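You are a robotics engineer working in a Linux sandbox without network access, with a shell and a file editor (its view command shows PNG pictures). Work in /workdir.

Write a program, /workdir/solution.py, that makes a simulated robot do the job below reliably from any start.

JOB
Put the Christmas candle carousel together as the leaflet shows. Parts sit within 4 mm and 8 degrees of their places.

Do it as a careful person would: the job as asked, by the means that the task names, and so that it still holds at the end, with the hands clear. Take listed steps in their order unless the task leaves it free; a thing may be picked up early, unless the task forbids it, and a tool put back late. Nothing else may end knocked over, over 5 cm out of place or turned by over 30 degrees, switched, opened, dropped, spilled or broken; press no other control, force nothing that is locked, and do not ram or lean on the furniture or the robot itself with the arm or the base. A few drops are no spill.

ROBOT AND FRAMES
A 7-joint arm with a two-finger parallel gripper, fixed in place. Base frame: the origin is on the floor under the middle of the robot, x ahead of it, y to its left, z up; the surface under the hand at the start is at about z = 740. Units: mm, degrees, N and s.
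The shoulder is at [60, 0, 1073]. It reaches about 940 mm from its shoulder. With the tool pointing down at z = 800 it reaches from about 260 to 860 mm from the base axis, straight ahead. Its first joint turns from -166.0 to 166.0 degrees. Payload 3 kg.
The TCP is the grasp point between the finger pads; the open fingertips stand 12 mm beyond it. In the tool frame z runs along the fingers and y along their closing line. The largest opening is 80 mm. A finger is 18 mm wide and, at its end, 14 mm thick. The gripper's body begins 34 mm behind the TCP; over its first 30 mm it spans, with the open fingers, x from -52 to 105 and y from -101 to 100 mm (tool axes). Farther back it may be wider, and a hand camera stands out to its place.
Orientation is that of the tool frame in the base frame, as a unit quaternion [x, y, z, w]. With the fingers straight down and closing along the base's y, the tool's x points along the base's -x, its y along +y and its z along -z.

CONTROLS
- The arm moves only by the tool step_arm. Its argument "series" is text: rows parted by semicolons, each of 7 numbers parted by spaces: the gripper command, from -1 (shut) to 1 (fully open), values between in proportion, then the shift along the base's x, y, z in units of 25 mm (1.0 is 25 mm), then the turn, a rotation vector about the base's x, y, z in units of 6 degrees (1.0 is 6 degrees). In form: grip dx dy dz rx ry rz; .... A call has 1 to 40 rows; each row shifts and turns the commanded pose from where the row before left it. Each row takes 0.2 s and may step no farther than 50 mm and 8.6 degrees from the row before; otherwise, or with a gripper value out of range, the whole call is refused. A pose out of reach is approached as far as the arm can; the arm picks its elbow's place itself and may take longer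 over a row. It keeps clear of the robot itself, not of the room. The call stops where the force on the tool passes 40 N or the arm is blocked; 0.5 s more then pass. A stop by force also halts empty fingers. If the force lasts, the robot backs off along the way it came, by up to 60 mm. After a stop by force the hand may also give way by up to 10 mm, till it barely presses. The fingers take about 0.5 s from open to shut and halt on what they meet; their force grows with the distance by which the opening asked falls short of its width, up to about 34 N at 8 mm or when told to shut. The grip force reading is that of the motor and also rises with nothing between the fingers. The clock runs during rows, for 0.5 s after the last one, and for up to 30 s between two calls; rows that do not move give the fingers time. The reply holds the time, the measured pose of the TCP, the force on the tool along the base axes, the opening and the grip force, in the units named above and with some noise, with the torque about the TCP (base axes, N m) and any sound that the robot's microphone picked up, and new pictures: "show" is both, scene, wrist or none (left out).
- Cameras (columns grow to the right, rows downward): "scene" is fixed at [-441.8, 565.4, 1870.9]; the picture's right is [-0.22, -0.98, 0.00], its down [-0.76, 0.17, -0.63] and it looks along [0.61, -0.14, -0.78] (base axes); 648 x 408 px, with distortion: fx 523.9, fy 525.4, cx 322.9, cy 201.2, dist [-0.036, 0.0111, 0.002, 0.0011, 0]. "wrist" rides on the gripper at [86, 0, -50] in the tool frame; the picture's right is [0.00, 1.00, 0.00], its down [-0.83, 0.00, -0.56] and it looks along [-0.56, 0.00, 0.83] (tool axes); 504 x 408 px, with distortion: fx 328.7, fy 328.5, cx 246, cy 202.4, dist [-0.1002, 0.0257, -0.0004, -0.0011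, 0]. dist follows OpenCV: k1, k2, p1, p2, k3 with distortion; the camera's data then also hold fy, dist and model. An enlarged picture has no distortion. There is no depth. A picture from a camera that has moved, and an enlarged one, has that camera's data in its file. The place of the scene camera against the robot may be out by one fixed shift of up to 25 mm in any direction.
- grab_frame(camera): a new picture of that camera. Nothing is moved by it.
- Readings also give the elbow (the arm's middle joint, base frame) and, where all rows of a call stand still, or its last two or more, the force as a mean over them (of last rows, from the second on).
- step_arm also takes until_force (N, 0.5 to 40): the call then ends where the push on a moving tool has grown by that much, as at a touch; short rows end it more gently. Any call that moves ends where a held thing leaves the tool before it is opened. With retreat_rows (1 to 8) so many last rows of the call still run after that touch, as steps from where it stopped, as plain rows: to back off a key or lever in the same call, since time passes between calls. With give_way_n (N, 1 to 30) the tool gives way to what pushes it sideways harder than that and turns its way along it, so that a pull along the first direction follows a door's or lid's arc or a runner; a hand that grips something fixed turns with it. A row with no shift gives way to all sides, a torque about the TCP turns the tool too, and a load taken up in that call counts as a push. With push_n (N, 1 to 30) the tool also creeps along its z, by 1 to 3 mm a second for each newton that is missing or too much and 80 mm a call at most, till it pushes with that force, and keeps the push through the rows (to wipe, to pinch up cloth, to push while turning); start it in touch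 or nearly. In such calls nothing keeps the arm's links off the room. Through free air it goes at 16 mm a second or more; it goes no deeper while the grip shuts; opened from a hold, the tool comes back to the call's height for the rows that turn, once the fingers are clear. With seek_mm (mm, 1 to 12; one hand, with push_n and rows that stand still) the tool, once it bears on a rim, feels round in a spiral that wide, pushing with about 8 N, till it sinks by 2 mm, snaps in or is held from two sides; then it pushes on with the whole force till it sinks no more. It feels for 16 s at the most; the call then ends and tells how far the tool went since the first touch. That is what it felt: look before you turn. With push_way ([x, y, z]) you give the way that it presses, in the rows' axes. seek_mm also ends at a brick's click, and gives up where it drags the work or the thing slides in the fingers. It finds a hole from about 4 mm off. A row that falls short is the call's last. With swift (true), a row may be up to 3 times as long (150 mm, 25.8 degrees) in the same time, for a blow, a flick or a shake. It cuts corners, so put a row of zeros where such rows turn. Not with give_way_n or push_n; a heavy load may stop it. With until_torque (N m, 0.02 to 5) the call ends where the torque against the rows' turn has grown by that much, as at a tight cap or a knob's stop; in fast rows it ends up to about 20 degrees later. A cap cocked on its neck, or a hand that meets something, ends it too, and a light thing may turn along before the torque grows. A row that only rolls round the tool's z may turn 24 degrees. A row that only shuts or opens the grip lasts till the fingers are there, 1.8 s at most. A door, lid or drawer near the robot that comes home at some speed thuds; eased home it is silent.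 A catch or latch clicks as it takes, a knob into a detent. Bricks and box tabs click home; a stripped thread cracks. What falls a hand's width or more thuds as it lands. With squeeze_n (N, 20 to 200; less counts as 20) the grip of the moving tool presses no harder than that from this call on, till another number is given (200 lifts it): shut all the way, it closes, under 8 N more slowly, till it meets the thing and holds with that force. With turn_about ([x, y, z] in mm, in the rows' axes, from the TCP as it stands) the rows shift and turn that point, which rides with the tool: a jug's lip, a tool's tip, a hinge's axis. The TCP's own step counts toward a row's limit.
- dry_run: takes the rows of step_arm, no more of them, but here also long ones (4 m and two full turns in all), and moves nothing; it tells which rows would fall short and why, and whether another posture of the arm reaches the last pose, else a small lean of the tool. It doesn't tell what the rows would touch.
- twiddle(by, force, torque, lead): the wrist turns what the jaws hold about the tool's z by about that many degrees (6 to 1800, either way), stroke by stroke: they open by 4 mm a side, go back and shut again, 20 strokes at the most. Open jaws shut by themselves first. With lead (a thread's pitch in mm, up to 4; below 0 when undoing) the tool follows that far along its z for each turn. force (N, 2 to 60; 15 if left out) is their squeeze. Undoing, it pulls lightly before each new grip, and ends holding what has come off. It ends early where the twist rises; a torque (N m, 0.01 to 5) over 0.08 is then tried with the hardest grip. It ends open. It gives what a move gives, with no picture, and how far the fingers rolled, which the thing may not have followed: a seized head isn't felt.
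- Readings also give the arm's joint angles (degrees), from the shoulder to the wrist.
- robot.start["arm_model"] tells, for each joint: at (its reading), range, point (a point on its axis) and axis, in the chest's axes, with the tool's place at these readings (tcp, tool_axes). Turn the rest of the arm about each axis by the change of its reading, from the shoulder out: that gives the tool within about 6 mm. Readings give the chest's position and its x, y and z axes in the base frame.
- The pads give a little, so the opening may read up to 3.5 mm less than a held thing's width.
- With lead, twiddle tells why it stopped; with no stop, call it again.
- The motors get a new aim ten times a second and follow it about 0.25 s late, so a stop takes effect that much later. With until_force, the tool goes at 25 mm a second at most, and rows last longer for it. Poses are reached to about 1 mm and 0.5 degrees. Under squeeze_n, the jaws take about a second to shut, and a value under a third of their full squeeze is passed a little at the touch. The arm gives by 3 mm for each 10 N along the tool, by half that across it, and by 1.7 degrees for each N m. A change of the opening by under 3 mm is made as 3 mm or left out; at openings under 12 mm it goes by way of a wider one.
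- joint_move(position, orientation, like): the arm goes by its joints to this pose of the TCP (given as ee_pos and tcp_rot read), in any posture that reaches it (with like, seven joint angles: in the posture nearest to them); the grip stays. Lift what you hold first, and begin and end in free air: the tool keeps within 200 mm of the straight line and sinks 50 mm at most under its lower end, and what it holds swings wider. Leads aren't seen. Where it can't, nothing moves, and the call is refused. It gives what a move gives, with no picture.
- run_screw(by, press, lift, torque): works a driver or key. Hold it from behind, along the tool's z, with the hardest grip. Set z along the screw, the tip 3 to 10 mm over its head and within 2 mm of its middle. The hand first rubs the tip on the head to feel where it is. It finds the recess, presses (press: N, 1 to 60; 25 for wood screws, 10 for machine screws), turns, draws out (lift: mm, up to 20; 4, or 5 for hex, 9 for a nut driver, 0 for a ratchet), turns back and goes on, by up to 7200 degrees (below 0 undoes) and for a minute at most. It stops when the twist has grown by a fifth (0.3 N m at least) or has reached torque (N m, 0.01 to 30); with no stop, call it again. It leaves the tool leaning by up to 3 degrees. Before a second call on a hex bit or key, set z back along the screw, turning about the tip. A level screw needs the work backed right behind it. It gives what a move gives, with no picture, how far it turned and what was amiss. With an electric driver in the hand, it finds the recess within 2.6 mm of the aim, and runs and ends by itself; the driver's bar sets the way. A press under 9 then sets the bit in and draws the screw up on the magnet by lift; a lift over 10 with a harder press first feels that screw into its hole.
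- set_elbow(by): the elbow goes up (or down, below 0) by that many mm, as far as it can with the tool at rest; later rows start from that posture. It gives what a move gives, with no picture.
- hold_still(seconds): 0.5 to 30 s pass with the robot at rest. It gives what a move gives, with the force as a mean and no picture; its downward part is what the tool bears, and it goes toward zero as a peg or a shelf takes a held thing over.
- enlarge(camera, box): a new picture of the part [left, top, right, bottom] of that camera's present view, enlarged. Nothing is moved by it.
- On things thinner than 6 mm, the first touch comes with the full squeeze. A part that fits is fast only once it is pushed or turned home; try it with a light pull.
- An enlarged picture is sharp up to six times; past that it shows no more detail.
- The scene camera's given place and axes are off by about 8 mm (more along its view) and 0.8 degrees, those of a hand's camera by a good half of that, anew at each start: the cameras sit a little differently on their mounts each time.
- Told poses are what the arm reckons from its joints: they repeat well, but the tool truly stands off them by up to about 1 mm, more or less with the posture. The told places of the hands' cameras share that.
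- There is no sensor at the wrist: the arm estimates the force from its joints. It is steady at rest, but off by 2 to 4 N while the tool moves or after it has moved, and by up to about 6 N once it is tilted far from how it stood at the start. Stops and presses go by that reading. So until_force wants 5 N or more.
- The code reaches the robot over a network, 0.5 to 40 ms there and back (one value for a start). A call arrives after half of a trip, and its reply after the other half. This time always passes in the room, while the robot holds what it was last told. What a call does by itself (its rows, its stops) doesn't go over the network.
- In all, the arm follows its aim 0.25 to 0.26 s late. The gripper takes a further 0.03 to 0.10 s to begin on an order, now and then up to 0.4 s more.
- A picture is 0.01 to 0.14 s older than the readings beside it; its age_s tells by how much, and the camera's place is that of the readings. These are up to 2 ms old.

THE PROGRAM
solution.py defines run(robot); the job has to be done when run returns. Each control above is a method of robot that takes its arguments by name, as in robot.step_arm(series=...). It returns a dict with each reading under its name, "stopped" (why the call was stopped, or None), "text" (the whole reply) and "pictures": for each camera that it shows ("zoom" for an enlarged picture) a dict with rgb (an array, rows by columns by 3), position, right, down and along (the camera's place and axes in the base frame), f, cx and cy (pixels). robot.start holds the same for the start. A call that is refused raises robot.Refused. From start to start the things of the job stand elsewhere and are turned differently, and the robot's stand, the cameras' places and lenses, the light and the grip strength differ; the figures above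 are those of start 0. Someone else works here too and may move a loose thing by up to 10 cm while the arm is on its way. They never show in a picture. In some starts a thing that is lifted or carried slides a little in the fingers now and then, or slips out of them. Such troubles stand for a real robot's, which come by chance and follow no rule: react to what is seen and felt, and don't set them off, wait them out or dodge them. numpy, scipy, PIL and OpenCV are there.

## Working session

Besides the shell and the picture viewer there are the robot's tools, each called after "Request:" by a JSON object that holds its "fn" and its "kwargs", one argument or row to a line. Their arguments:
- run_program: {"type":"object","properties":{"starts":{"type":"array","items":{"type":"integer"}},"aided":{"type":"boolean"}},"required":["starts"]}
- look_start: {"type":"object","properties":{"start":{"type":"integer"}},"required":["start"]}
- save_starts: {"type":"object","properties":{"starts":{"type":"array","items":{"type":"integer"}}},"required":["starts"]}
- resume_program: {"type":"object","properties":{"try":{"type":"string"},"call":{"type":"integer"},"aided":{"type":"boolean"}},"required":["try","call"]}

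Start 0 reads:
clock: 0.0
ee_pos: [500.4, 179.7, 1018.8]
tcp_rot: [0.0, 1.0, 0.0, 0.0]
ft_force: [0.0, 0.0, 0.0]
torque: [0.0, 0.0, 0.0]
opening: 80.0
grasp_force: 0.0
joint angles: [22.0, -8.6, 0.2, 136.6, 0.0, 51.9, 22.2]
elbow: [92.1, 13.0, 1398.0]
chest position: [0.0, -0.1, 1073.1]
chest axes: [[1.0, 0.0, 0.0], [0.0, 1.0, 0.0], [0.0, 0.0, 1.0]]
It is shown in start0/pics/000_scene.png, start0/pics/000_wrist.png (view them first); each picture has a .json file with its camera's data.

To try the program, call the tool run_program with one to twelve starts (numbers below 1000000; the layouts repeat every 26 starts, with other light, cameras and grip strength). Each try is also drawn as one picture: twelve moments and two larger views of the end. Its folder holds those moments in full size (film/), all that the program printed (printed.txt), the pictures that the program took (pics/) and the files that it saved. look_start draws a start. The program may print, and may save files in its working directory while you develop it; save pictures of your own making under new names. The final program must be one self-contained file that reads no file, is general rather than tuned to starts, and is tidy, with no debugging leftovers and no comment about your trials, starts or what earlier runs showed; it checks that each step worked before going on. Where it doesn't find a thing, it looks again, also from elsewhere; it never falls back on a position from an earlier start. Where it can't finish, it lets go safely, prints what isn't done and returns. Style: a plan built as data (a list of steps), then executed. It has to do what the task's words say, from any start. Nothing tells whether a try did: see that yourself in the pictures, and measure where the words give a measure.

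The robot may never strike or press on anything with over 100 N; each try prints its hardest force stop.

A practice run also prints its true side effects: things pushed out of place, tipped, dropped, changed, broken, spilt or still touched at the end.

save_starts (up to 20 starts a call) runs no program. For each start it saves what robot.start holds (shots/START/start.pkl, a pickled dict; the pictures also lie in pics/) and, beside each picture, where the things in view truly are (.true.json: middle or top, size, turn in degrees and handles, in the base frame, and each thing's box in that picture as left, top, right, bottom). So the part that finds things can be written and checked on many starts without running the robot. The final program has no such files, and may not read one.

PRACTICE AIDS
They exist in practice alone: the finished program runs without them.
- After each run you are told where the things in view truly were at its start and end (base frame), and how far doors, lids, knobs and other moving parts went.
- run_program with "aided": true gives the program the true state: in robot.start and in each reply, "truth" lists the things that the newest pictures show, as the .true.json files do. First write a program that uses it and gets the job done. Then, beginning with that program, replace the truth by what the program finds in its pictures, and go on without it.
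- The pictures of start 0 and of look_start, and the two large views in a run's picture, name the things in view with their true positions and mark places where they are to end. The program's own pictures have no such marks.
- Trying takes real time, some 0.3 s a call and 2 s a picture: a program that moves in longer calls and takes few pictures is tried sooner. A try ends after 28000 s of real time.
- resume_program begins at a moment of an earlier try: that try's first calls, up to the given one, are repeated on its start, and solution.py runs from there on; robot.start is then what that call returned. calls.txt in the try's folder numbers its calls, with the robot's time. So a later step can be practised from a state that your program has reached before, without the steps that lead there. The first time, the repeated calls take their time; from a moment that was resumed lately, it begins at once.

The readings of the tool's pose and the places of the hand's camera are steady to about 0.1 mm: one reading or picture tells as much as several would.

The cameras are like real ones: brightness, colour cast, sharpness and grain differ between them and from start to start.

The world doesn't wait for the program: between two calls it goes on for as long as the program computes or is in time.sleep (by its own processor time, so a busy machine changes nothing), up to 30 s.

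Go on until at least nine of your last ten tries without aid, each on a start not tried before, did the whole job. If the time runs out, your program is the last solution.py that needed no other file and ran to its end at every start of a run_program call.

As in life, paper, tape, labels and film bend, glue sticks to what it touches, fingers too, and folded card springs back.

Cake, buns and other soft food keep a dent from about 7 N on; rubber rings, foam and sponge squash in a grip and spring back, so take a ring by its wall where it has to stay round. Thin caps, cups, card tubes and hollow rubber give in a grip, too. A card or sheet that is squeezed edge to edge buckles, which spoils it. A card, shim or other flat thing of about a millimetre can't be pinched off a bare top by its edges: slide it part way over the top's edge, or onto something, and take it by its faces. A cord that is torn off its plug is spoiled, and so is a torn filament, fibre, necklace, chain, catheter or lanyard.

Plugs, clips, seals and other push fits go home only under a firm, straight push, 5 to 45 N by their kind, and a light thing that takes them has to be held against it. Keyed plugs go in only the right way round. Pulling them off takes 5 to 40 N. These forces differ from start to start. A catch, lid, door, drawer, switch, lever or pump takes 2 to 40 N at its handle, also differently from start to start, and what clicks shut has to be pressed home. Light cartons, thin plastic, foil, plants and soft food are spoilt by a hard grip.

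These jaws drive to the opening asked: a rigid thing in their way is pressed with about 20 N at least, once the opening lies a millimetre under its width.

```bash
cd /workdir; ls -laR . | head -50; cat start0/pics/*.json; nproc; python3 -V; pip list 2>/dev/null
```

```text
.:
total 16
drwxr-xr-x  4 agent agent 4096 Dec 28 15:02 .
drwxr-xr-x 22 root  root  4096 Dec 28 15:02 ..
drwxr-xr-x  2 agent agent 4096 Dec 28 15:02 pics
drwxr-xr-x  3 agent agent 4096 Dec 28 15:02 start0

./pics:
total 8
drwxr-xr-x 2 agent agent 4096 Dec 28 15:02 .
drwxr-xr-x 4 agent agent 4096 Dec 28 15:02 ..

./start0:
total 12
drwxr-xr-x 3 agent agent 4096 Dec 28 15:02 .
drwxr-xr-x 4 agent agent 4096 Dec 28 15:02 ..
drwxr-xr-x 2 agent agent 4096 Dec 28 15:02 pics

./start0/pics:
total 664
drwxr-xr-x 2 agent agent   4096 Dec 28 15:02 .
drwxr-xr-x 3 agent agent   4096 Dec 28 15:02 ..
-rw-r--r-- 1 agent agent    274 Jan  1  1970 000_scene.json
-rw-r--r-- 1 agent agent 402083 Jan  1  1970 000_scene.png
-rw-r--r-- 1 agent agent    274 Jan  1  1970 000_wrist.json
-rw-r--r-- 1 agent agent 256538 Jan  1  1970 000_wrist.png
{"position": [-441.8, 565.4, 1870.9], "right": [-0.2206, -0.9754, 0.0], "down": [-0.7579, 0.1714, -0.6294], "along": [0.6139, -0.1388, -0.7771], "f": 523.9, "cx": 322.9, "cy": 201.2, "fy": 525.4, "dist": [-0.036, 0.0111, 0.002, 0.0011, 0], "model": "radial", "age_s": 0.055}{"position": [414.2, 180.0, 1068.5], "right": [-0.0003, 1.0, 0.0019], "down": [0.8272, -0.0009, 0.5618], "along": [0.5618, 0.0018, -0.8272], "f": 328.7, "cx": 246.0, "cy": 202.4, "fy": 328.5, "dist": [-0.1002, 0.0257, -0.0004, -0.0011, 0], "model": "radial", "age_s": 0.035}2
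Python 3.13.15
```

View /workdir/start0/pics/000_scene.png

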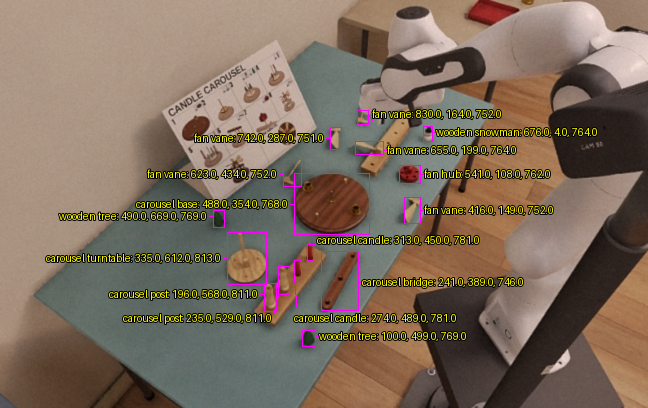

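View /workdir/start0/pics/000_wrist.png

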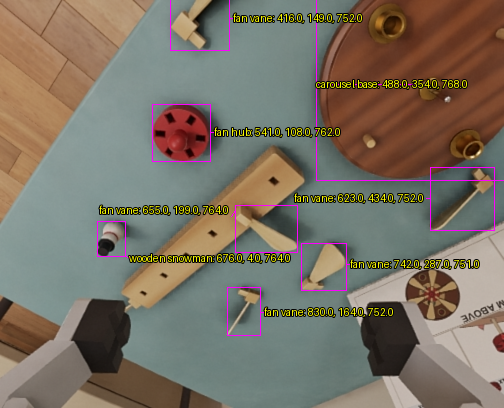

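Request:
{"fn": "save_starts", "kwargs": {
  "starts": [0,1,2,3,4,5,6,7,8,9,10,11,12,13,14,15,16,17,18,19]
}}

```text
shots/0: start.pkl, pics/000_scene.true.json, pics/000_wrist.true.json
shots/1: start.pkl, pics/000_scene.true.json, pics/000_wrist.true.json
shots/2: start.pkl, pics/000_scene.true.json, pics/000_wrist.true.json
shots/3: start.pkl, pics/000_scene.true.json, pics/000_wrist.true.json
shots/4: start.pkl, pics/000_scene.true.json, pics/000_wrist.true.json
shots/5: start.pkl, pics/000_scene.true.json, pics/000_wrist.true.json
shots/6: start.pkl, pics/000_scene.true.json, pics/000_wrist.true.json
shots/7: start.pkl, pics/000_scene.true.json, pics/000_wrist.true.json
shots/8: start.pkl, pics/000_scene.true.json, pics/000_wrist.true.json
shots/9: start.pkl, pics/000_scene.true.json, pics/000_wrist.true.json
shots/10: start.pkl, pics/000_scene.true.json, pics/000_wrist.true.json
shots/11: start.pkl, pics/000_scene.true.json, pics/000_wrist.true.json
shots/12: start.pkl, pics/000_scene.true.json, pics/000_wrist.true.json
shots/13: start.pkl, pics/000_scene.true.json, pics/000_wrist.true.json
shots/14: start.pkl, pics/000_scene.true.json, pics/000_wrist.true.json
shots/15: start.pkl, pics/000_scene.true.json, pics/000_wrist.true.json
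shots/16: start.pkl, pics/000_scene.true.json, pics/000_wrist.true.json
shots/17: start.pkl, pics/000_scene.true.json, pics/000_wrist.true.json
shots/18: start.pkl, pics/000_scene.true.json, pics/000_wrist.true.json
shots/19: start.pkl, pics/000_scene.true.json, pics/000_wrist.true.json
```

```bash
cd /workdir; python3 -c "
import numpy, scipy, cv2, PIL; print(numpy.__version__, scipy.__version__, cv2.__version__, PIL.__version__)"; free -g; python3 -c "import matplotlib" ; python3 -c "import torch"; python3 -c "import sklearn"; python3 -c "import numba"; which gcc g++ cc
```

```text
2.3.5 1.16.1 4.12.0 12.3.0
               total        used        free      shared  buff/cache   available
Mem:               3           0           3           0           0           3
Swap:              0           0           0Traceback (most recent call last):
  File "<string>", line 1, in <module>
    import matplotlib
ModuleNotFoundError: No module named 'matplotlib'
Traceback (most recent call last):
  File "<string>", line 1, in <module>
    import torch
ModuleNotFoundError: No module named 'torch'
Traceback (most recent call last):
  File "<string>", line 1, in <module>
    import sklearn
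ModuleNotFoundError: No module named 'sklearn'
Traceback (most recent call last):
  File "<string>", line 1, in <module>
    import numba
ModuleNotFoundError: No module named 'numba'
which: no gcc in (/usr/local/sbin:/usr/local/bin:/usr/sbin:/usr/bin:/sbin:/bin)
which: no g++ in (/usr/local/sbin:/usr/local/bin:/usr/sbin:/usr/bin:/sbin:/bin)
which: no cc in (/usr/local/sbin:/usr/local/bin:/usr/sbin:/usr/bin:/sbin:/bin)
```

```bash
cd /workdir; cat shots/0/pics/000_scene.true.json; echo; cat shots/0/pics/000_wrist.true.json; python3 -c "
import pickle
d=pickle.load(open('shots/0/start.pkl','rb'))
for k,v in d.items():
    if k!='pictures': print(k, v)
for k,v in d['pictures'].items(): print(k,{a:(b if a!='rgb' else b.shape) for a,b in v.items()})
"
```

```text
{"time_s": 0.0, "things": [{"name": "carousel base", "centre": [488.0, 354.0, 768.0], "size": [210.0, 210.0, 57.0], "yaw": -45.0, "tilt": 0, "foot_top_z": [740.0, 797.0], "box": [294, 173, 369, 234]}, {"name": "carousel turntable", "centre": [335.0, 612.0, 813.0], "size": [100.0, 100.0, 147.0], "yaw": -127.0, "tilt": 0, "foot_top_z": [740.0, 887.0], "box": [227, 232, 266, 284]}, {"name": "wooden tree", "centre": [490.0, 669.0, 769.0], "size": [29.0, 29.0, 58.0], "yaw": 39.0, "tilt": 0, "foot_top_z": [740.0, 798.0], "box": [213, 210, 224, 227]}, {"name": "wooden tree", "centre": [100.0, 499.0, 769.0], "size": [29.0, 29.0, 58.0], "yaw": -123.0, "tilt": 0, "foot_top_z": [740.0, 798.0], "box": [302, 330, 315, 346]}, {"name": "wooden snowman", "centre": [676.0, 4.0, 764.0], "size": [26.0, 26.0, 49.0], "yaw": 131.0, "tilt": 0, "foot_top_z": [740.0, 789.0], "box": [423, 126, 432, 141]}, {"name": "carousel post", "centre": [196.0, 568.0, 811.0], "size": [22.0, 22.0, 104.0], "yaw": -45.0, "tilt": 0, "foot_top_z": [759.0, 863.0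], "box": [264, 283, 276, 311]}, {"name": "carousel candle", "centre": [274.0, 489.0, 781.0], "size": [14.0, 14.0, 70.0], "yaw": -45.0, "tilt": 0, "foot_top_z": [746.0, 816.0], "box": [294, 260, 301, 277]}, {"name": "carousel post", "centre": [235.0, 529.0, 811.0], "size": [22.0, 22.0, 104.0], "yaw": -45.0, "tilt": 0, "foot_top_z": [759.0, 863.0], "box": [278, 266, 289, 294]}, {"name": "carousel candle", "centre": [313.0, 450.0, 781.0], "size": [14.0, 14.0, 70.0], "yaw": -45.0, "tilt": 0, "foot_top_z": [746.0, 816.0], "box": [307, 244, 313, 260]}, {"name": "carousel bridge", "centre": [241.0, 389.0, 746.0], "size": [180.0, 28.0, 12.0], "yaw": 142.0, "tilt": 0, "foot_top_z": [740.0, 752.0], "box": [321, 251, 358, 310]}, {"name": "fan hub", "centre": [541.0, 108.0, 762.0], "size": [58.0, 57.0, 45.0], "yaw": 83.0, "tilt": 0, "foot_top_z": [740.0, 785.0], "box": [399, 165, 420, 183]}, {"name": "fan vane", "centre": [623.0, 434.0, 752.0], "size": [89.0, 34.0, 34.0], "yaw": -41.0, "tilt": 90, "foot_top_z": [728.0, 776.0], "box": [283, 159, 301, 186]}, {"name": "fan vane", "centre": [655.0, 199.0, 764.0], "size": [89.0, 34.0, 34.0], "yaw": 46.0, "tilt": 3, "foot_top_z": [745.0, 784.0], "box": [355, 141, 383, 154]}, {"name": "fan vane", "centre": [416.0, 149.0, 752.0], "size": [89.0, 34.0, 34.0], "yaw": 137.0, "tilt": 90, "foot_top_z": [728.0, 776.0], "box": [404, 197, 420, 223]}, {"name": "fan vane", "centre": [742.0, 287.0, 751.0], "size": [89.0, 34.0, 34.0], "yaw": 158.0, "tilt": 80, "foot_top_z": [726.0, 776.0], "box": [330, 127, 341, 149]}, {"name": "fan vane", "centre": [830.0, 164.0, 752.0], "size": [89.0, 34.0, 34.0], "yaw": -26.0, "tilt": 90, "foot_top_z": [728.0, 776.0], "box": [357, 110, 368, 124]}]}
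{"time_s": 0.0, "things": [{"name": "carousel base", "centre": [488.0, 354.0, 768.0], "size": [210.0, 210.0, 57.0], "yaw": -45.0, "tilt": 0, "foot_top_z": [740.0, 797.0], "box": [316, -17, 512, 180]}, {"name": "carousel turntable", "centre": [335.0, 612.0, 813.0], "size": [100.0, 100.0, 147.0], "yaw": -127.0, "tilt": 0, "foot_top_z": [740.0, 887.0]}, {"name": "wooden tree", "centre": [490.0, 669.0, 769.0], "size": [29.0, 29.0, 58.0], "yaw": 39.0, "tilt": 0, "foot_top_z": [740.0, 798.0]}, {"name": "wooden tree", "centre": [100.0, 499.0, 769.0], "size": [29.0, 29.0, 58.0], "yaw": -123.0, "tilt": 0, "foot_top_z": [740.0, 798.0]}, {"name": "wooden snowman", "centre": [676.0, 4.0, 764.0], "size": [26.0, 26.0, 49.0], "yaw": 131.0, "tilt": 0, "foot_top_z": [740.0, 789.0], "box": [97, 221, 125, 256]}, {"name": "carousel post", "centre": [196.0, 568.0, 811.0], "size": [22.0, 22.0, 104.0], "yaw": -45.0, "tilt": 0, "foot_top_z": [759.0, 863.0]}, {"name": "carousel candle", "centre": [274.0, 489.0, 781.0], "size": [14.0, 14.0, 70.0], "yaw": -45.0, "tilt": 0, "foot_top_z": [746.0, 816.0]}, {"name": "carousel post", "centre": [235.0, 529.0, 811.0], "size": [22.0, 22.0, 104.0], "yaw": -45.0, "tilt": 0, "foot_top_z": [759.0, 863.0]}, {"name": "carousel candle", "centre": [313.0, 450.0, 781.0], "size": [14.0, 14.0, 70.0], "yaw": -45.0, "tilt": 0, "foot_top_z": [746.0, 816.0]}, {"name": "carousel bridge", "centre": [241.0, 389.0, 746.0], "size": [180.0, 28.0, 12.0], "yaw": 142.0, "tilt": 0, "foot_top_z": [740.0, 752.0]}, {"name": "fan hub", "centre": [541.0, 108.0, 762.0], "size": [58.0, 57.0, 45.0], "yaw": 83.0, "tilt": 0, "foot_top_z": [740.0, 785.0], "box": [152, 104, 210, 161]}, {"name": "fan vane", "centre": [623.0, 434.0, 752.0], "size": [89.0, 34.0, 34.0], "yaw": -41.0, "tilt": 90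, "foot_top_z": [728.0, 776.0], "box": [430, 167, 494, 230]}, {"name": "fan vane", "centre": [655.0, 199.0, 764.0], "size": [89.0, 34.0, 34.0], "yaw": 46.0, "tilt": 3, "foot_top_z": [745.0, 784.0], "box": [235, 205, 297, 252]}, {"name": "fan vane", "centre": [416.0, 149.0, 752.0], "size": [89.0, 34.0, 34.0], "yaw": 137.0, "tilt": 90, "foot_top_z": [728.0, 776.0], "box": [170, -18, 229, 50]}, {"name": "fan vane", "centre": [742.0, 287.0, 751.0], "size": [89.0, 34.0, 34.0], "yaw": 158.0, "tilt": 80, "foot_top_z": [726.0, 776.0], "box": [301, 243, 346, 290]}, {"name": "fan vane", "centre": [830.0, 164.0, 752.0], "size": [89.0, 34.0, 34.0], "yaw": -26.0, "tilt": 90, "foot_top_z": [728.0, 776.0], "box": [227, 287, 260, 335]}]}stopped None
text clock: 0.0
ee_pos: [500.4, 179.7, 1018.8]
tcp_rot: [0.0, 1.0, 0.0, 0.0]
ft_force: [0.0, 0.0, 0.0]
torque: [0.0, 0.0, 0.0]
opening: 80.0
grasp_force: 0.0
joint angles: [22.0, -8.6, 0.2, 136.6, 0.0, 51.9, 22.2]
elbow: [92.1, 13.0, 1398.0]
chest position: [0.0, -0.1, 1073.1]
chest axes: [[1.0, 0.0, 0.0], [0.0, 1.0, 0.0], [0.0, 0.0, 1.0]]
clock 0.0
ee_pos [500.4, 179.7, 1018.8]
tcp_rot [0.0, 1.0, 0.0, 0.0]
ft_force [0.0, 0.0, 0.0]
torque [0.0, 0.0, 0.0]
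opening 80.0
grasp_force 0.0
joint angles [22.0, -8.6, 0.2, 136.6, 0.0, 51.9, 22.2]
elbow [92.1, 13.0, 1398.0]
chest position [0.0, -0.1, 1073.1]
chest axes [[1.0, 0.0, 0.0], [0.0, 1.0, 0.0], [0.0, 0.0, 1.0]]
arm_model {'at': [21.96, -8.57, 0.24, 136.65, 0.03, 51.9, 22.17], 'range': [[-164.0, 164.0], [-99.0, 99.0], [-164.0, 164.0], [6.0, 174.0], [-164.0, 164.0], [-33.0, 179.0], [-209.0, 119.0]], 'point': [[60.0, 0.0, 0.0], [60.0, 0.0, 0.0], [16.3, -17.6, 312.5], [91.9, 13.2, 324.8], [418.9, 146.5, 152.9], [418.9, 146.5, 152.9], [500.4, 179.7, 45.9]], 'axis': [[0.0, 0.0, 1.0], [-0.3739, 0.9275, 0.0], [-0.1381, -0.0557, 0.9888], [-0.3777, 0.9259, -0.0006], [0.729, 0.2969, -0.6168], [-0.3774, 0.9261, -0.0002], [0.0003, -0.0001, -1.0]], 'slides': [False, False, False, False, False, False, False], 'tcp': [500.5, 179.7, -54.1], 'tool_axes': [[-1.0, -0.0001, -0.0003], [-0.0001, 1.0, -0.0001], [0.0003, -0.0001, -1.0]]}
scene {'position': array([-441.8,  565.4, 1870.9]), 'right': array([-0.2206, -0.9754,  0.    ]), 'down': array([-0.7579,  0.1714, -0.6294]), 'along': array([ 0.6139, -0.1388, -0.7771]), 'f': 523.9, 'cx': 322.9, 'cy': 201.2, 'fy': 525.4, 'dist': array([-0.036 ,  0.0111,  0.002 ,  0.0011,  0.    ]), 'model': 'radial', 'age_s': 0.055, 'rgb': (408, 648, 3)}
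wrist {'position': array([ 414.2,  180. , 1068.5]), 'right': array([-3.0e-04,  1.0e+00,  1.9e-03]), 'down': array([ 0.8272, -0.0009,  0.5618]), 'along': array([ 0.5618,  0.0018, -0.8272]), 'f': 328.7, 'cx': 246.0, 'cy': 202.4, 'fy': 328.5, 'dist': array([-0.1002,  0.0257, -0.0004, -0.0011,  0.    ]), 'model': 'radial', 'age_s': 0.035, 'rgb': (408, 504, 3)}
```

Request:
{"fn": "save_starts", "kwargs": {
  "starts": [20,21,22,23,24,25,26,27,28,29,30,31,32,33,34,35,36,37,38,39]
}}

```text
shots/20: start.pkl, pics/000_scene.true.json, pics/000_wrist.true.json
shots/21: start.pkl, pics/000_scene.true.json, pics/000_wrist.true.json
shots/22: start.pkl, pics/000_scene.true.json, pics/000_wrist.true.json
shots/23: start.pkl, pics/000_scene.true.json, pics/000_wrist.true.json
shots/24: start.pkl, pics/000_scene.true.json, pics/000_wrist.true.json
shots/25: start.pkl, pics/000_scene.true.json, pics/000_wrist.true.json
shots/26: start.pkl, pics/000_scene.true.json, pics/000_wrist.true.json
shots/27: start.pkl, pics/000_scene.true.json, pics/000_wrist.true.json
shots/28: start.pkl, pics/000_scene.true.json, pics/000_wrist.true.json
shots/29: start.pkl, pics/000_scene.true.json, pics/000_wrist.true.json
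shots/30: start.pkl, pics/000_scene.true.json, pics/000_wrist.true.json
shots/31: start.pkl, pics/000_scene.true.json, pics/000_wrist.true.json
shots/32: start.pkl, pics/000_scene.true.json, pics/000_wrist.true.json
shots/33: start.pkl, pics/000_scene.true.json, pics/000_wrist.true.json
shots/34: start.pkl, pics/000_scene.true.json, pics/000_wrist.true.json
shots/35: start.pkl, pics/000_scene.true.json, pics/000_wrist.true.json
shots/36: start.pkl, pics/000_scene.true.json, pics/000_wrist.true.json
shots/37: start.pkl, pics/000_scene.true.json, pics/000_wrist.true.json
shots/38: start.pkl, pics/000_scene.true.json, pics/000_wrist.true.json
shots/39: start.pkl, pics/000_scene.true.json, pics/000_wrist.true.json
```

```bash
cd /workdir; cat > solution.py <<'E'
def run(robot):
    r=robot.enlarge(camera='scene', box=[155,35,325,200])
    print(r['text']); print({k:(v if k!='rgb' else v.shape) for k,v in r['pictures']['zoom'].items()})
    for box in ([160,80,250,150],[220,50,310,120],[180,130,270,200],[235,95,325,165],[215,220,375,350],[280,100,440,240]):
        r=robot.enlarge(camera='scene', box=box)
        print({k:(v if k!='rgb' else v.shape) for k,v in r['pictures']['zoom'].items()})
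    for box in ([140,90,230,170],[110,130,320,320],[310,0,504,190],[330,190,504,408],[215,190,360,345]):
        r=robot.enlarge(camera='wrist', box=box)
        print({k:(v if k!='rgb' else v.shape) for k,v in r['pictures']['zoom'].items()})
    print(r.get('truth'))
E
python3 - <<'E'
import pickle, numpy as np
from PIL import Image
for g in range(2):
    ims=[pickle.load(open(f'/workdir/shots/{i}/start.pkl','rb'))['pictures']['scene']['rgb'] for i in range(g*9,g*9+9)]
    Image.fromarray(np.vstack([np.hstack(ims[r*3:r*3+3]) for r in range(3)])).save(f'/workdir/pics/m{g}.png')
E
```

```text
(no output)
```

Request:
{"fn": "run_program", "kwargs": {
  "starts": [0],
  "aided": true
}}

```text
start 0: the program ran to its end; ended at 0 s after 12 calls; force stops 0; side effects: none; picture: runs/003_start0/film.png
truly, at the start (base frame, mm): carousel base middle [488.0, 354.0, 768.0], turned -45.0 degrees; carousel turntable middle [335.0, 612.0, 813.0], turned -127.0 degrees; wooden tree middle [490.0, 669.0, 769.0], turned 39.0 degrees; wooden tree middle [100.0, 499.0, 769.0], turned -123.0 degrees; wooden snowman middle [676.0, 4.0, 764.0], turned 131.0 degrees; carousel post middle [196.0, 568.0, 811.0], turned -45.0 degrees; carousel candle middle [274.0, 489.0, 781.0], turned -45.0 degrees; carousel post middle [235.0, 529.0, 811.0], turned -45.0 degrees; carousel candle middle [313.0, 450.0, 781.0], turned -45.0 degrees; carousel bridge middle [241.0, 389.0, 746.0], turned 142.0 degrees; fan hub middle [541.0, 108.0, 762.0], turned 83.0 degrees; fan vane middle [623.0, 434.0, 752.0], turned -41.0 degrees; fan vane middle [655.0, 199.0, 764.0], turned 46.0 degrees; fan vane middle [416.0, 149.0, 752.0], turned 137.0 degrees; fan vane middle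 [742.0, 287.0, 751.0], turned 158.0 degrees; fan vane middle [830.0, 164.0, 752.0], turned -26.0 degrees
truly, at the end (base frame, mm): carousel base middle [488.0, 354.0, 768.0], turned -45.0 degrees; carousel turntable middle [335.0, 612.0, 813.0], turned -127.0 degrees; wooden tree middle [490.0, 669.0, 769.0], turned 39.0 degrees; wooden tree middle [100.0, 499.0, 769.0], turned -123.0 degrees; wooden snowman middle [676.0, 4.0, 764.0], turned 131.0 degrees; carousel post middle [196.0, 568.0, 811.0], turned -45.0 degrees; carousel candle middle [274.0, 489.0, 781.0], turned -45.0 degrees; carousel post middle [235.0, 529.0, 811.0], turned -45.0 degrees; carousel candle middle [313.0, 450.0, 781.0], turned -45.0 degrees; carousel bridge middle [241.0, 389.0, 746.0], turned 142.0 degrees; fan hub middle [541.0, 108.0, 762.0], turned 83.0 degrees; fan vane middle [623.0, 434.0, 752.0], turned -41.0 degrees; fan vane middle [655.0, 199.0, 764.0], turned 46.0 degrees; fan vane middle [416.0, 149.0, 752.0], turned 137.0 degrees; fan vane middle [742.0, 287.0, 751.0], turned 158.0 degrees; fan vane middle [830.0, 164.0, 752.0], turned -26.0 degrees
]), 'right': array([-4.0e-04,  1.0e+00,  1.8e-03]), 'down': array([ 8.270e-01, -7.000e-04,  5.621e-01]), 'along': array([ 0.5621,  0.0018, -0.827 ]), 'f': 839.5, 'cx': 141.7, 'cy': 31.9, 'age_s': 0.029, 'rgb': (408, 504, 3)}
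[{'name': 'carousel base', 'centre': [488.0, 354.0, 768.0], 'size': [210.0, 210.0, 57.0], 'yaw': -45.0, 'tilt': 0, 'foot_top_z': [740.0, 797.0]}, {'name': 'carousel turntable', 'centre': [335.0, 612.0, 813.0], 'size': [100.0, 100.0, 147.0], 'yaw': -127.0, 'tilt': 0, 'foot_top_z': [740.0, 887.0]}, {'name': 'wooden tree', 'centre': [490.0, 669.0, 769.0], 'size': [29.0, 29.0, 58.0], 'yaw': 39.0, 'tilt': 0, 'foot_top_z': [740.0, 798.0]}, {'name': 'wooden tree', 'centre': [100.0, 499.0, 769.0], 'size': [29.0, 29.0, 58.0], 'yaw': -123.0, 'tilt': 0, 'foot_top_z': [740.0, 798.0]}, {'name': 'wooden snowman', 'centre': [676.0, 4.0, 764.0], 'size': [26.0, 26.0, 49.0], 'yaw': 131.0, 'tilt': 0, 'foot_top_z': [740.0, 789.0]}, {'name': 'carousel post', 'centre': [196.0, 568.0, 811.0], 'size': [22.0, 22.0, 104.0], 'yaw': -45.0, 'tilt': 0, 'foot_top_z': [759.0, 863.0]}, {'name': 'carousel candle', 'centre': [274.0, 489.0, 781.0], 'size': [14.0, 14.0, 70.0], 'yaw': -45.0, 'tilt': 0, 'foot_top_z': [746.0, 816.0]}, {'name': 'carousel post', 'centre': [235.0, 529.0, 811.0], 'size': [22.0, 22.0, 104.0], 'yaw': -45.0, 'tilt': 0, 'foot_top_z': [759.0, 863.0]}, {'name': 'carousel candle', 'centre': [313.0, 450.0, 781.0], 'size': [14.0, 14.0, 70.0], 'yaw': -45.0, 'tilt': 0, 'foot_top_z': [746.0, 816.0]}, {'name': 'carousel bridge', 'centre': [241.0, 389.0, 746.0], 'size': [180.0, 28.0, 12.0], 'yaw': 142.0, 'tilt': 0, 'foot_top_z': [740.0, 752.0]}, {'name': 'fan hub', 'centre': [541.0, 108.0, 762.0], 'size': [58.0, 57.0, 45.0], 'yaw': 83.0, 'tilt': 0, 'foot_top_z': [740.0, 785.0]}, {'name': 'fan vane', 'centre': [623.0, 434.0, 752.0], 'size': [89.0, 34.0, 34.0], 'yaw': -41.0, 'tilt': 90, 'foot_top_z': [728.0, 776.0]}, {'name': 'fan vane', 'centre': [655.0, 199.0, 764.0], 'size': [89.0, 34.0, 34.0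], 'yaw': 46.0, 'tilt': 3, 'foot_top_z': [745.0, 784.0]}, {'name': 'fan vane', 'centre': [416.0, 149.0, 752.0], 'size': [89.0, 34.0, 34.0], 'yaw': 137.0, 'tilt': 90, 'foot_top_z': [728.0, 776.0]}, {'name': 'fan vane', 'centre': [742.0, 287.0, 751.0], 'size': [89.0, 34.0, 34.0], 'yaw': 158.0, 'tilt': 80, 'foot_top_z': [726.0, 776.0]}, {'name': 'fan vane', 'centre': [830.0, 164.0, 752.0], 'size': [89.0, 34.0, 34.0], 'yaw': -26.0, 'tilt': 90, 'foot_top_z': [728.0, 776.0]}]
```

```bash
cd /workdir; ls -R runs/003_start0; cat runs/003_start0/calls.txt; head -c 2500 runs/003_start0/printed.txt
```

```text
runs/003_start0:
calls.txt
film
film.png
pics
printed.txt
solution.py

runs/003_start0/film:
00_0s.png
01_0s.png
02_0s.png
03_0s.png
04_0s.png
05_0s.png
06_0s.png
07_0s.png
08_0s.png
09_0s.png
10_0s.png
11_0s.png

runs/003_start0/pics:
000_scene.json
000_scene.png
000_wrist.json
000_wrist.png
001_zoom.json
001_zoom.png
002_zoom.json
002_zoom.png
003_zoom.json
003_zoom.png
004_zoom.json
004_zoom.png
005_zoom.json
005_zoom.png
006_zoom.json
006_zoom.png
007_zoom.json
007_zoom.png
008_zoom.json
008_zoom.png
009_zoom.json
009_zoom.png
010_zoom.json
010_zoom.png
011_zoom.json
011_zoom.png
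012_zoom.json
012_zoom.png
1 0.0 s enlarge
2 0.0 s enlarge
3 0.1 s enlarge
4 0.1 s enlarge
5 0.1 s enlarge
6 0.1 s enlarge
7 0.1 s enlarge
8 0.2 s enlarge
9 0.2 s enlarge
10 0.2 s enlarge
11 0.2 s enlarge
12 0.3 s enlarge
2.47 times; it has an f, cx and cy of its own
{'position': array([-441.8,  565.4, 1870.9]), 'right': array([-0.2206, -0.9754,  0.    ]), 'down': array([-0.7579,  0.1714, -0.6294]), 'along': array([ 0.6139, -0.1388, -0.7771]), 'f': 1294.0, 'cx': 530.7, 'cy': 413.6, 'age_s': 0.041, 'rgb': (411, 648, 3)}
{'position': array([-441.8,  565.4, 1870.9]), 'right': array([-0.2206, -0.9754,  0.    ]), 'down': array([-0.7579,  0.1714, -0.6294]), 'along': array([ 0.6139, -0.1388, -0.7771]), 'f': 3045.8, 'cx': 1013.2, 'cy': 708.2, 'age_s': 0.028, 'rgb': (411, 648, 3)}
{'position': array([-441.8,  565.4, 1870.9]), 'right': array([-0.2206, -0.9754,  0.    ]), 'down': array([-0.7579,  0.1714, -0.6294]), 'along': array([ 0.6139, -0.1388, -0.7771]), 'f': 3045.8, 'cx': 662.6, 'cy': 882.1, 'age_s': 0.025, 'rgb': (411, 648, 3)}
{'position': array([-441.8,  565.4, 1870.9]), 'right': array([-0.2206, -0.9754,  0.    ]), 'down': array([-0.7579,  0.1714, -0.6294]), 'along': array([ 0.6139, -0.1388, -0.7771]), 'f': 3063.6, 'cx': 898.4, 'cy': 417.7, 'age_s': 0.045, 'rgb': (411, 648, 3)}
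{'position': array([-441.8,  565.4, 1870.9]), 'right': array([-0.2206, -0.9754,  0.    ]), 'down': array([-0.7579,  0.1714, -0.6294]), 'along': array([ 0.6139, -0.1388, -0.7771]), 'f': 3063.6, 'cx': 575.7, 'cy': 621.8, 'age_s': 0.031, 'rgb': (411, 648, 3)}
{'position': array([-441.8,  565.4, 1870.9]), 'right': array([-0.2206, -0.9754,  0.    ]), 'down': array([-0.7579,  0.1714, -0.6294]), 'along': array([ 0.6139, -0.1388, -0.7771]), 'f': 1654.4, 'cx': 412.7, 'cy': -59.4, 'age_s': 0.051, 'rgb': (411, 648, 3)}
{'position': array([-441.8,  565.4, 1870.9]), 'right': array([-0.2206, -0.9754,  0.    ]), 'down': array([-0.7579,  0.1714, -0.6294]), 'along': array([ 0.6139, -0.1388, -0.7771]), 'f': 1536.3, 'cx': 214.8, 'cy': 297.1, 'age_s': 0.038, 'rgb': (411, 648, 3)}
{'position': array([ 414.2,  180. , 1068.5]), 'right': array([-4.0e-04,  1.0e+00,  1.8e-03]), 'down': array([ 8.270e-01, -7.000e-04,  5.622e-01]), 'along': array([ 0.5622,  0.0017, -0.827 ]), 'f': 1629.5, 'cx': 559.8, 'cy': 569.3, 'age_s': 0.048, 'rgb': (408, 504, 3)}
{'position': array([ 414.2,  180. , 1068.5]), 'right': array([-4.0e-04,  1.0e+00,  1.8e-03]), 'down': array([ 8.270e-01, -7.000e-04,  5.622e-01]), 'along': array([ 0.5622,  0.0017, -0.827 ]), 'f': 688.1, 'cx': 319.4, 'cy': 154.6, 'age_s': 0.035, 'rgb': (408, 504, 3)}
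{'position': array([ 414.2,  180. , 1068.5]), 'right': array([-4.0e-04,  1.0e+00,  1.8e-03]), 'down': array([ 8.270e-
```

View /workdir/runs/003_start0/film.png

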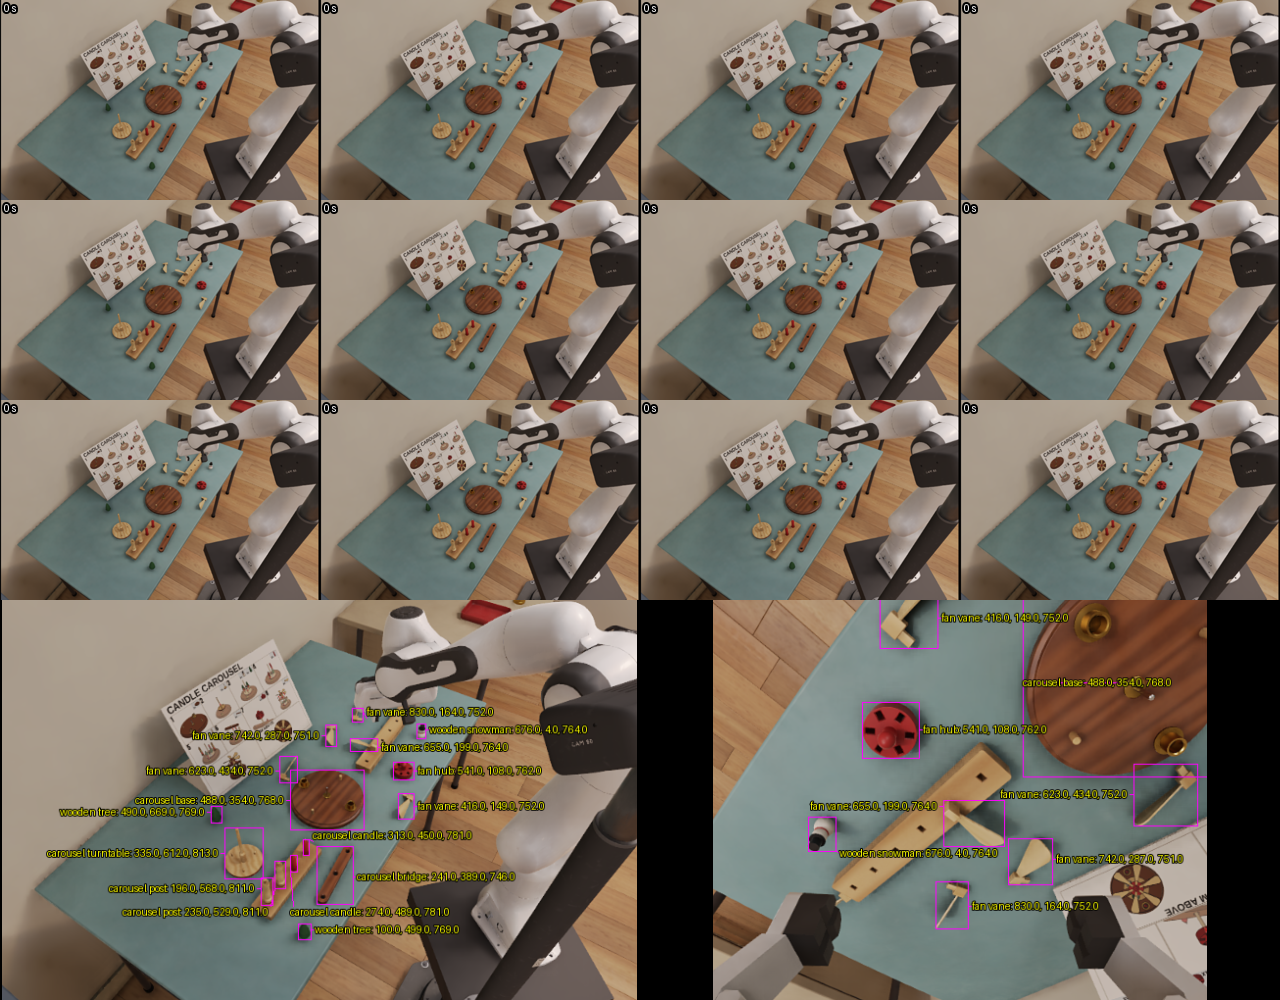

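View /workdir/pics/m0.png

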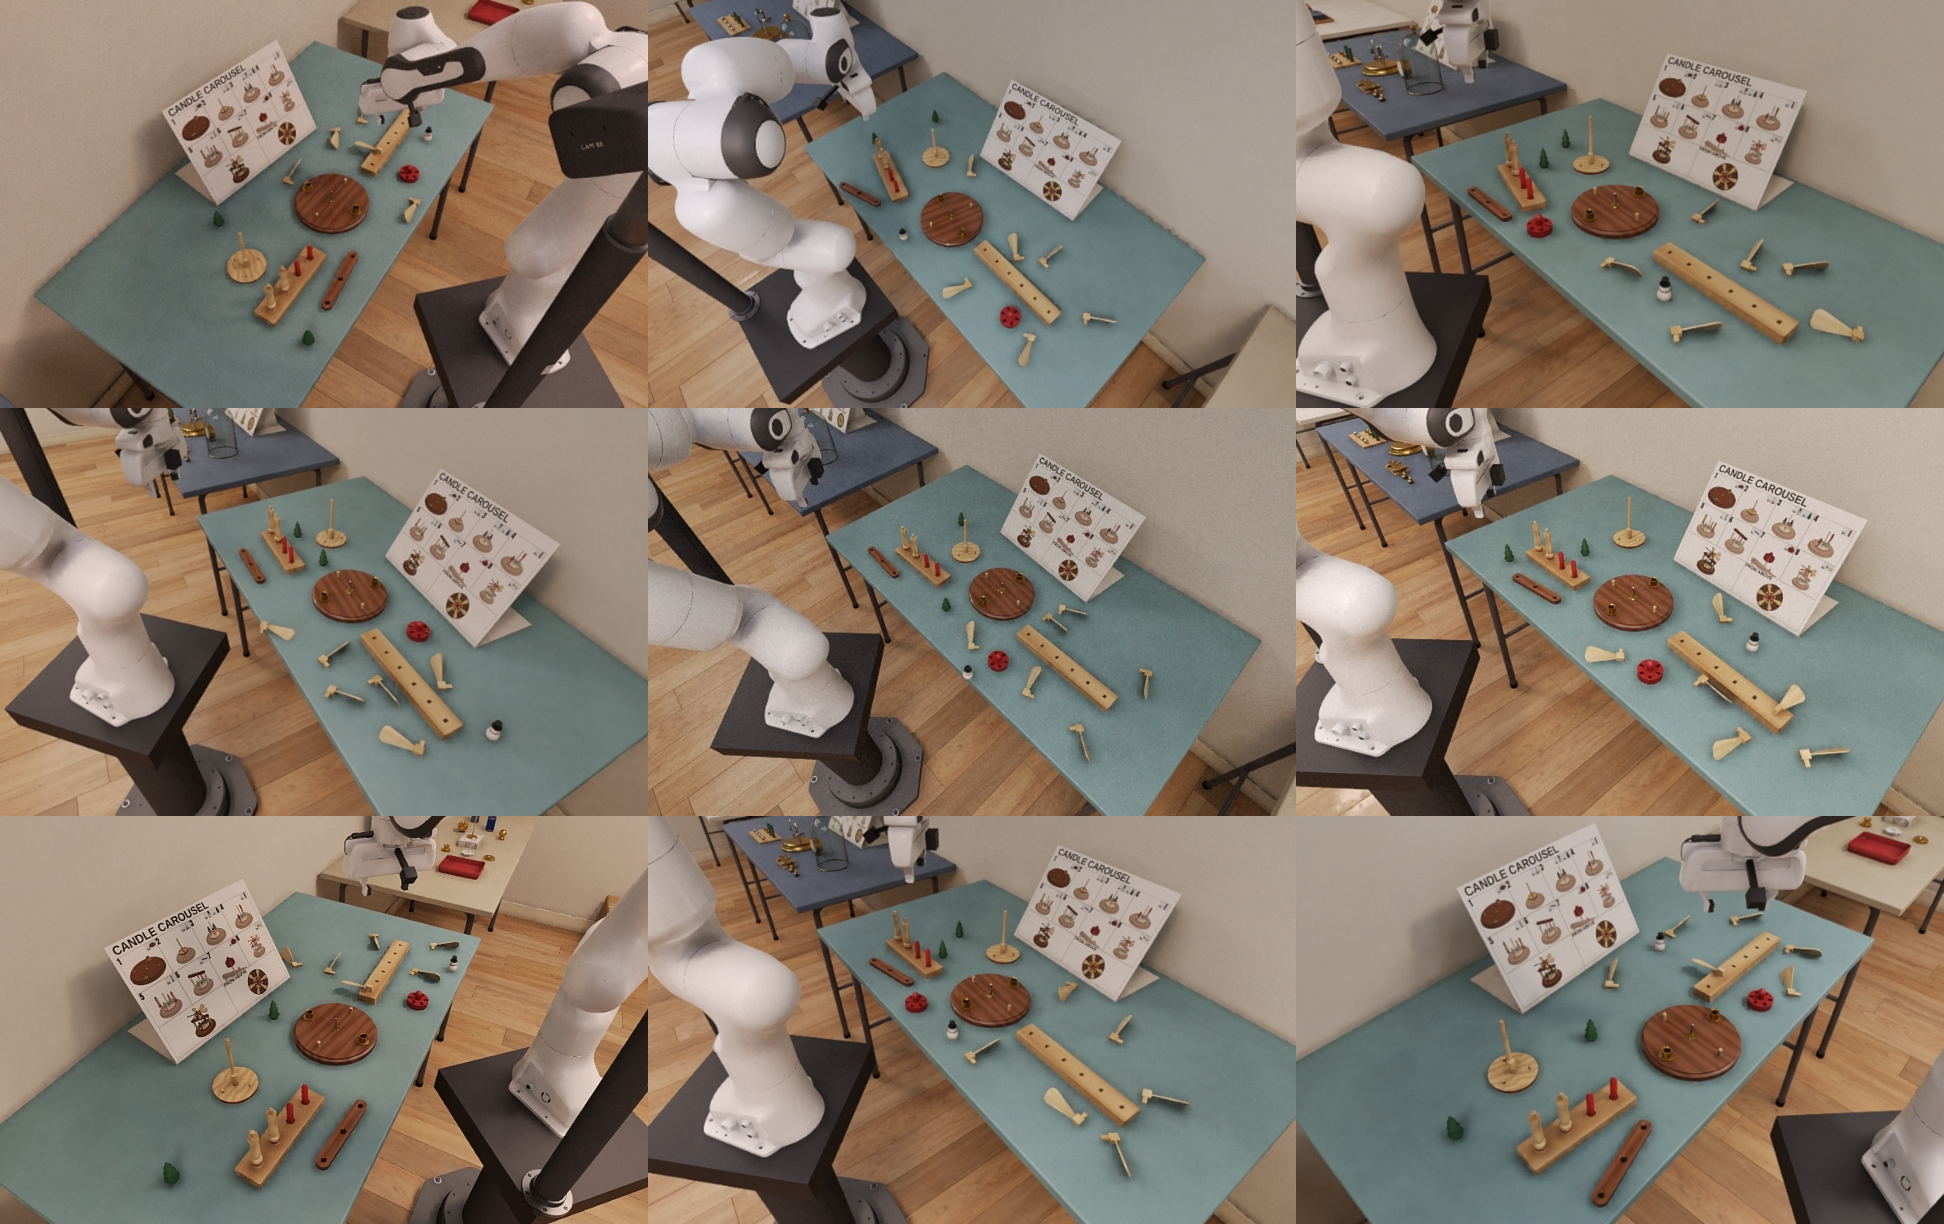

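```bash
cd /workdir; python3 - <<'E'
import numpy as np
from PIL import Image
ims=[np.array(Image.open(f'runs/003_start0/pics/{i:03d}_zoom.png'))[:408] for i in range(2,8)]
Image.fromarray(np.vstack([np.hstack(ims[r*2:r*2+2]) for r in range(3)])).save('pics/a.png')
ims=[np.array(Image.open(f'runs/003_start0/pics/{i:03d}_zoom.png'))[:408] for i in range(8,13)]
ims.append(ims[0]*0)
Image.fromarray(np.vstack([np.hstack(ims[r*3:r*3+3]) for r in range(2)])).save('pics/b.png')
E
```

```text
(no output)
```

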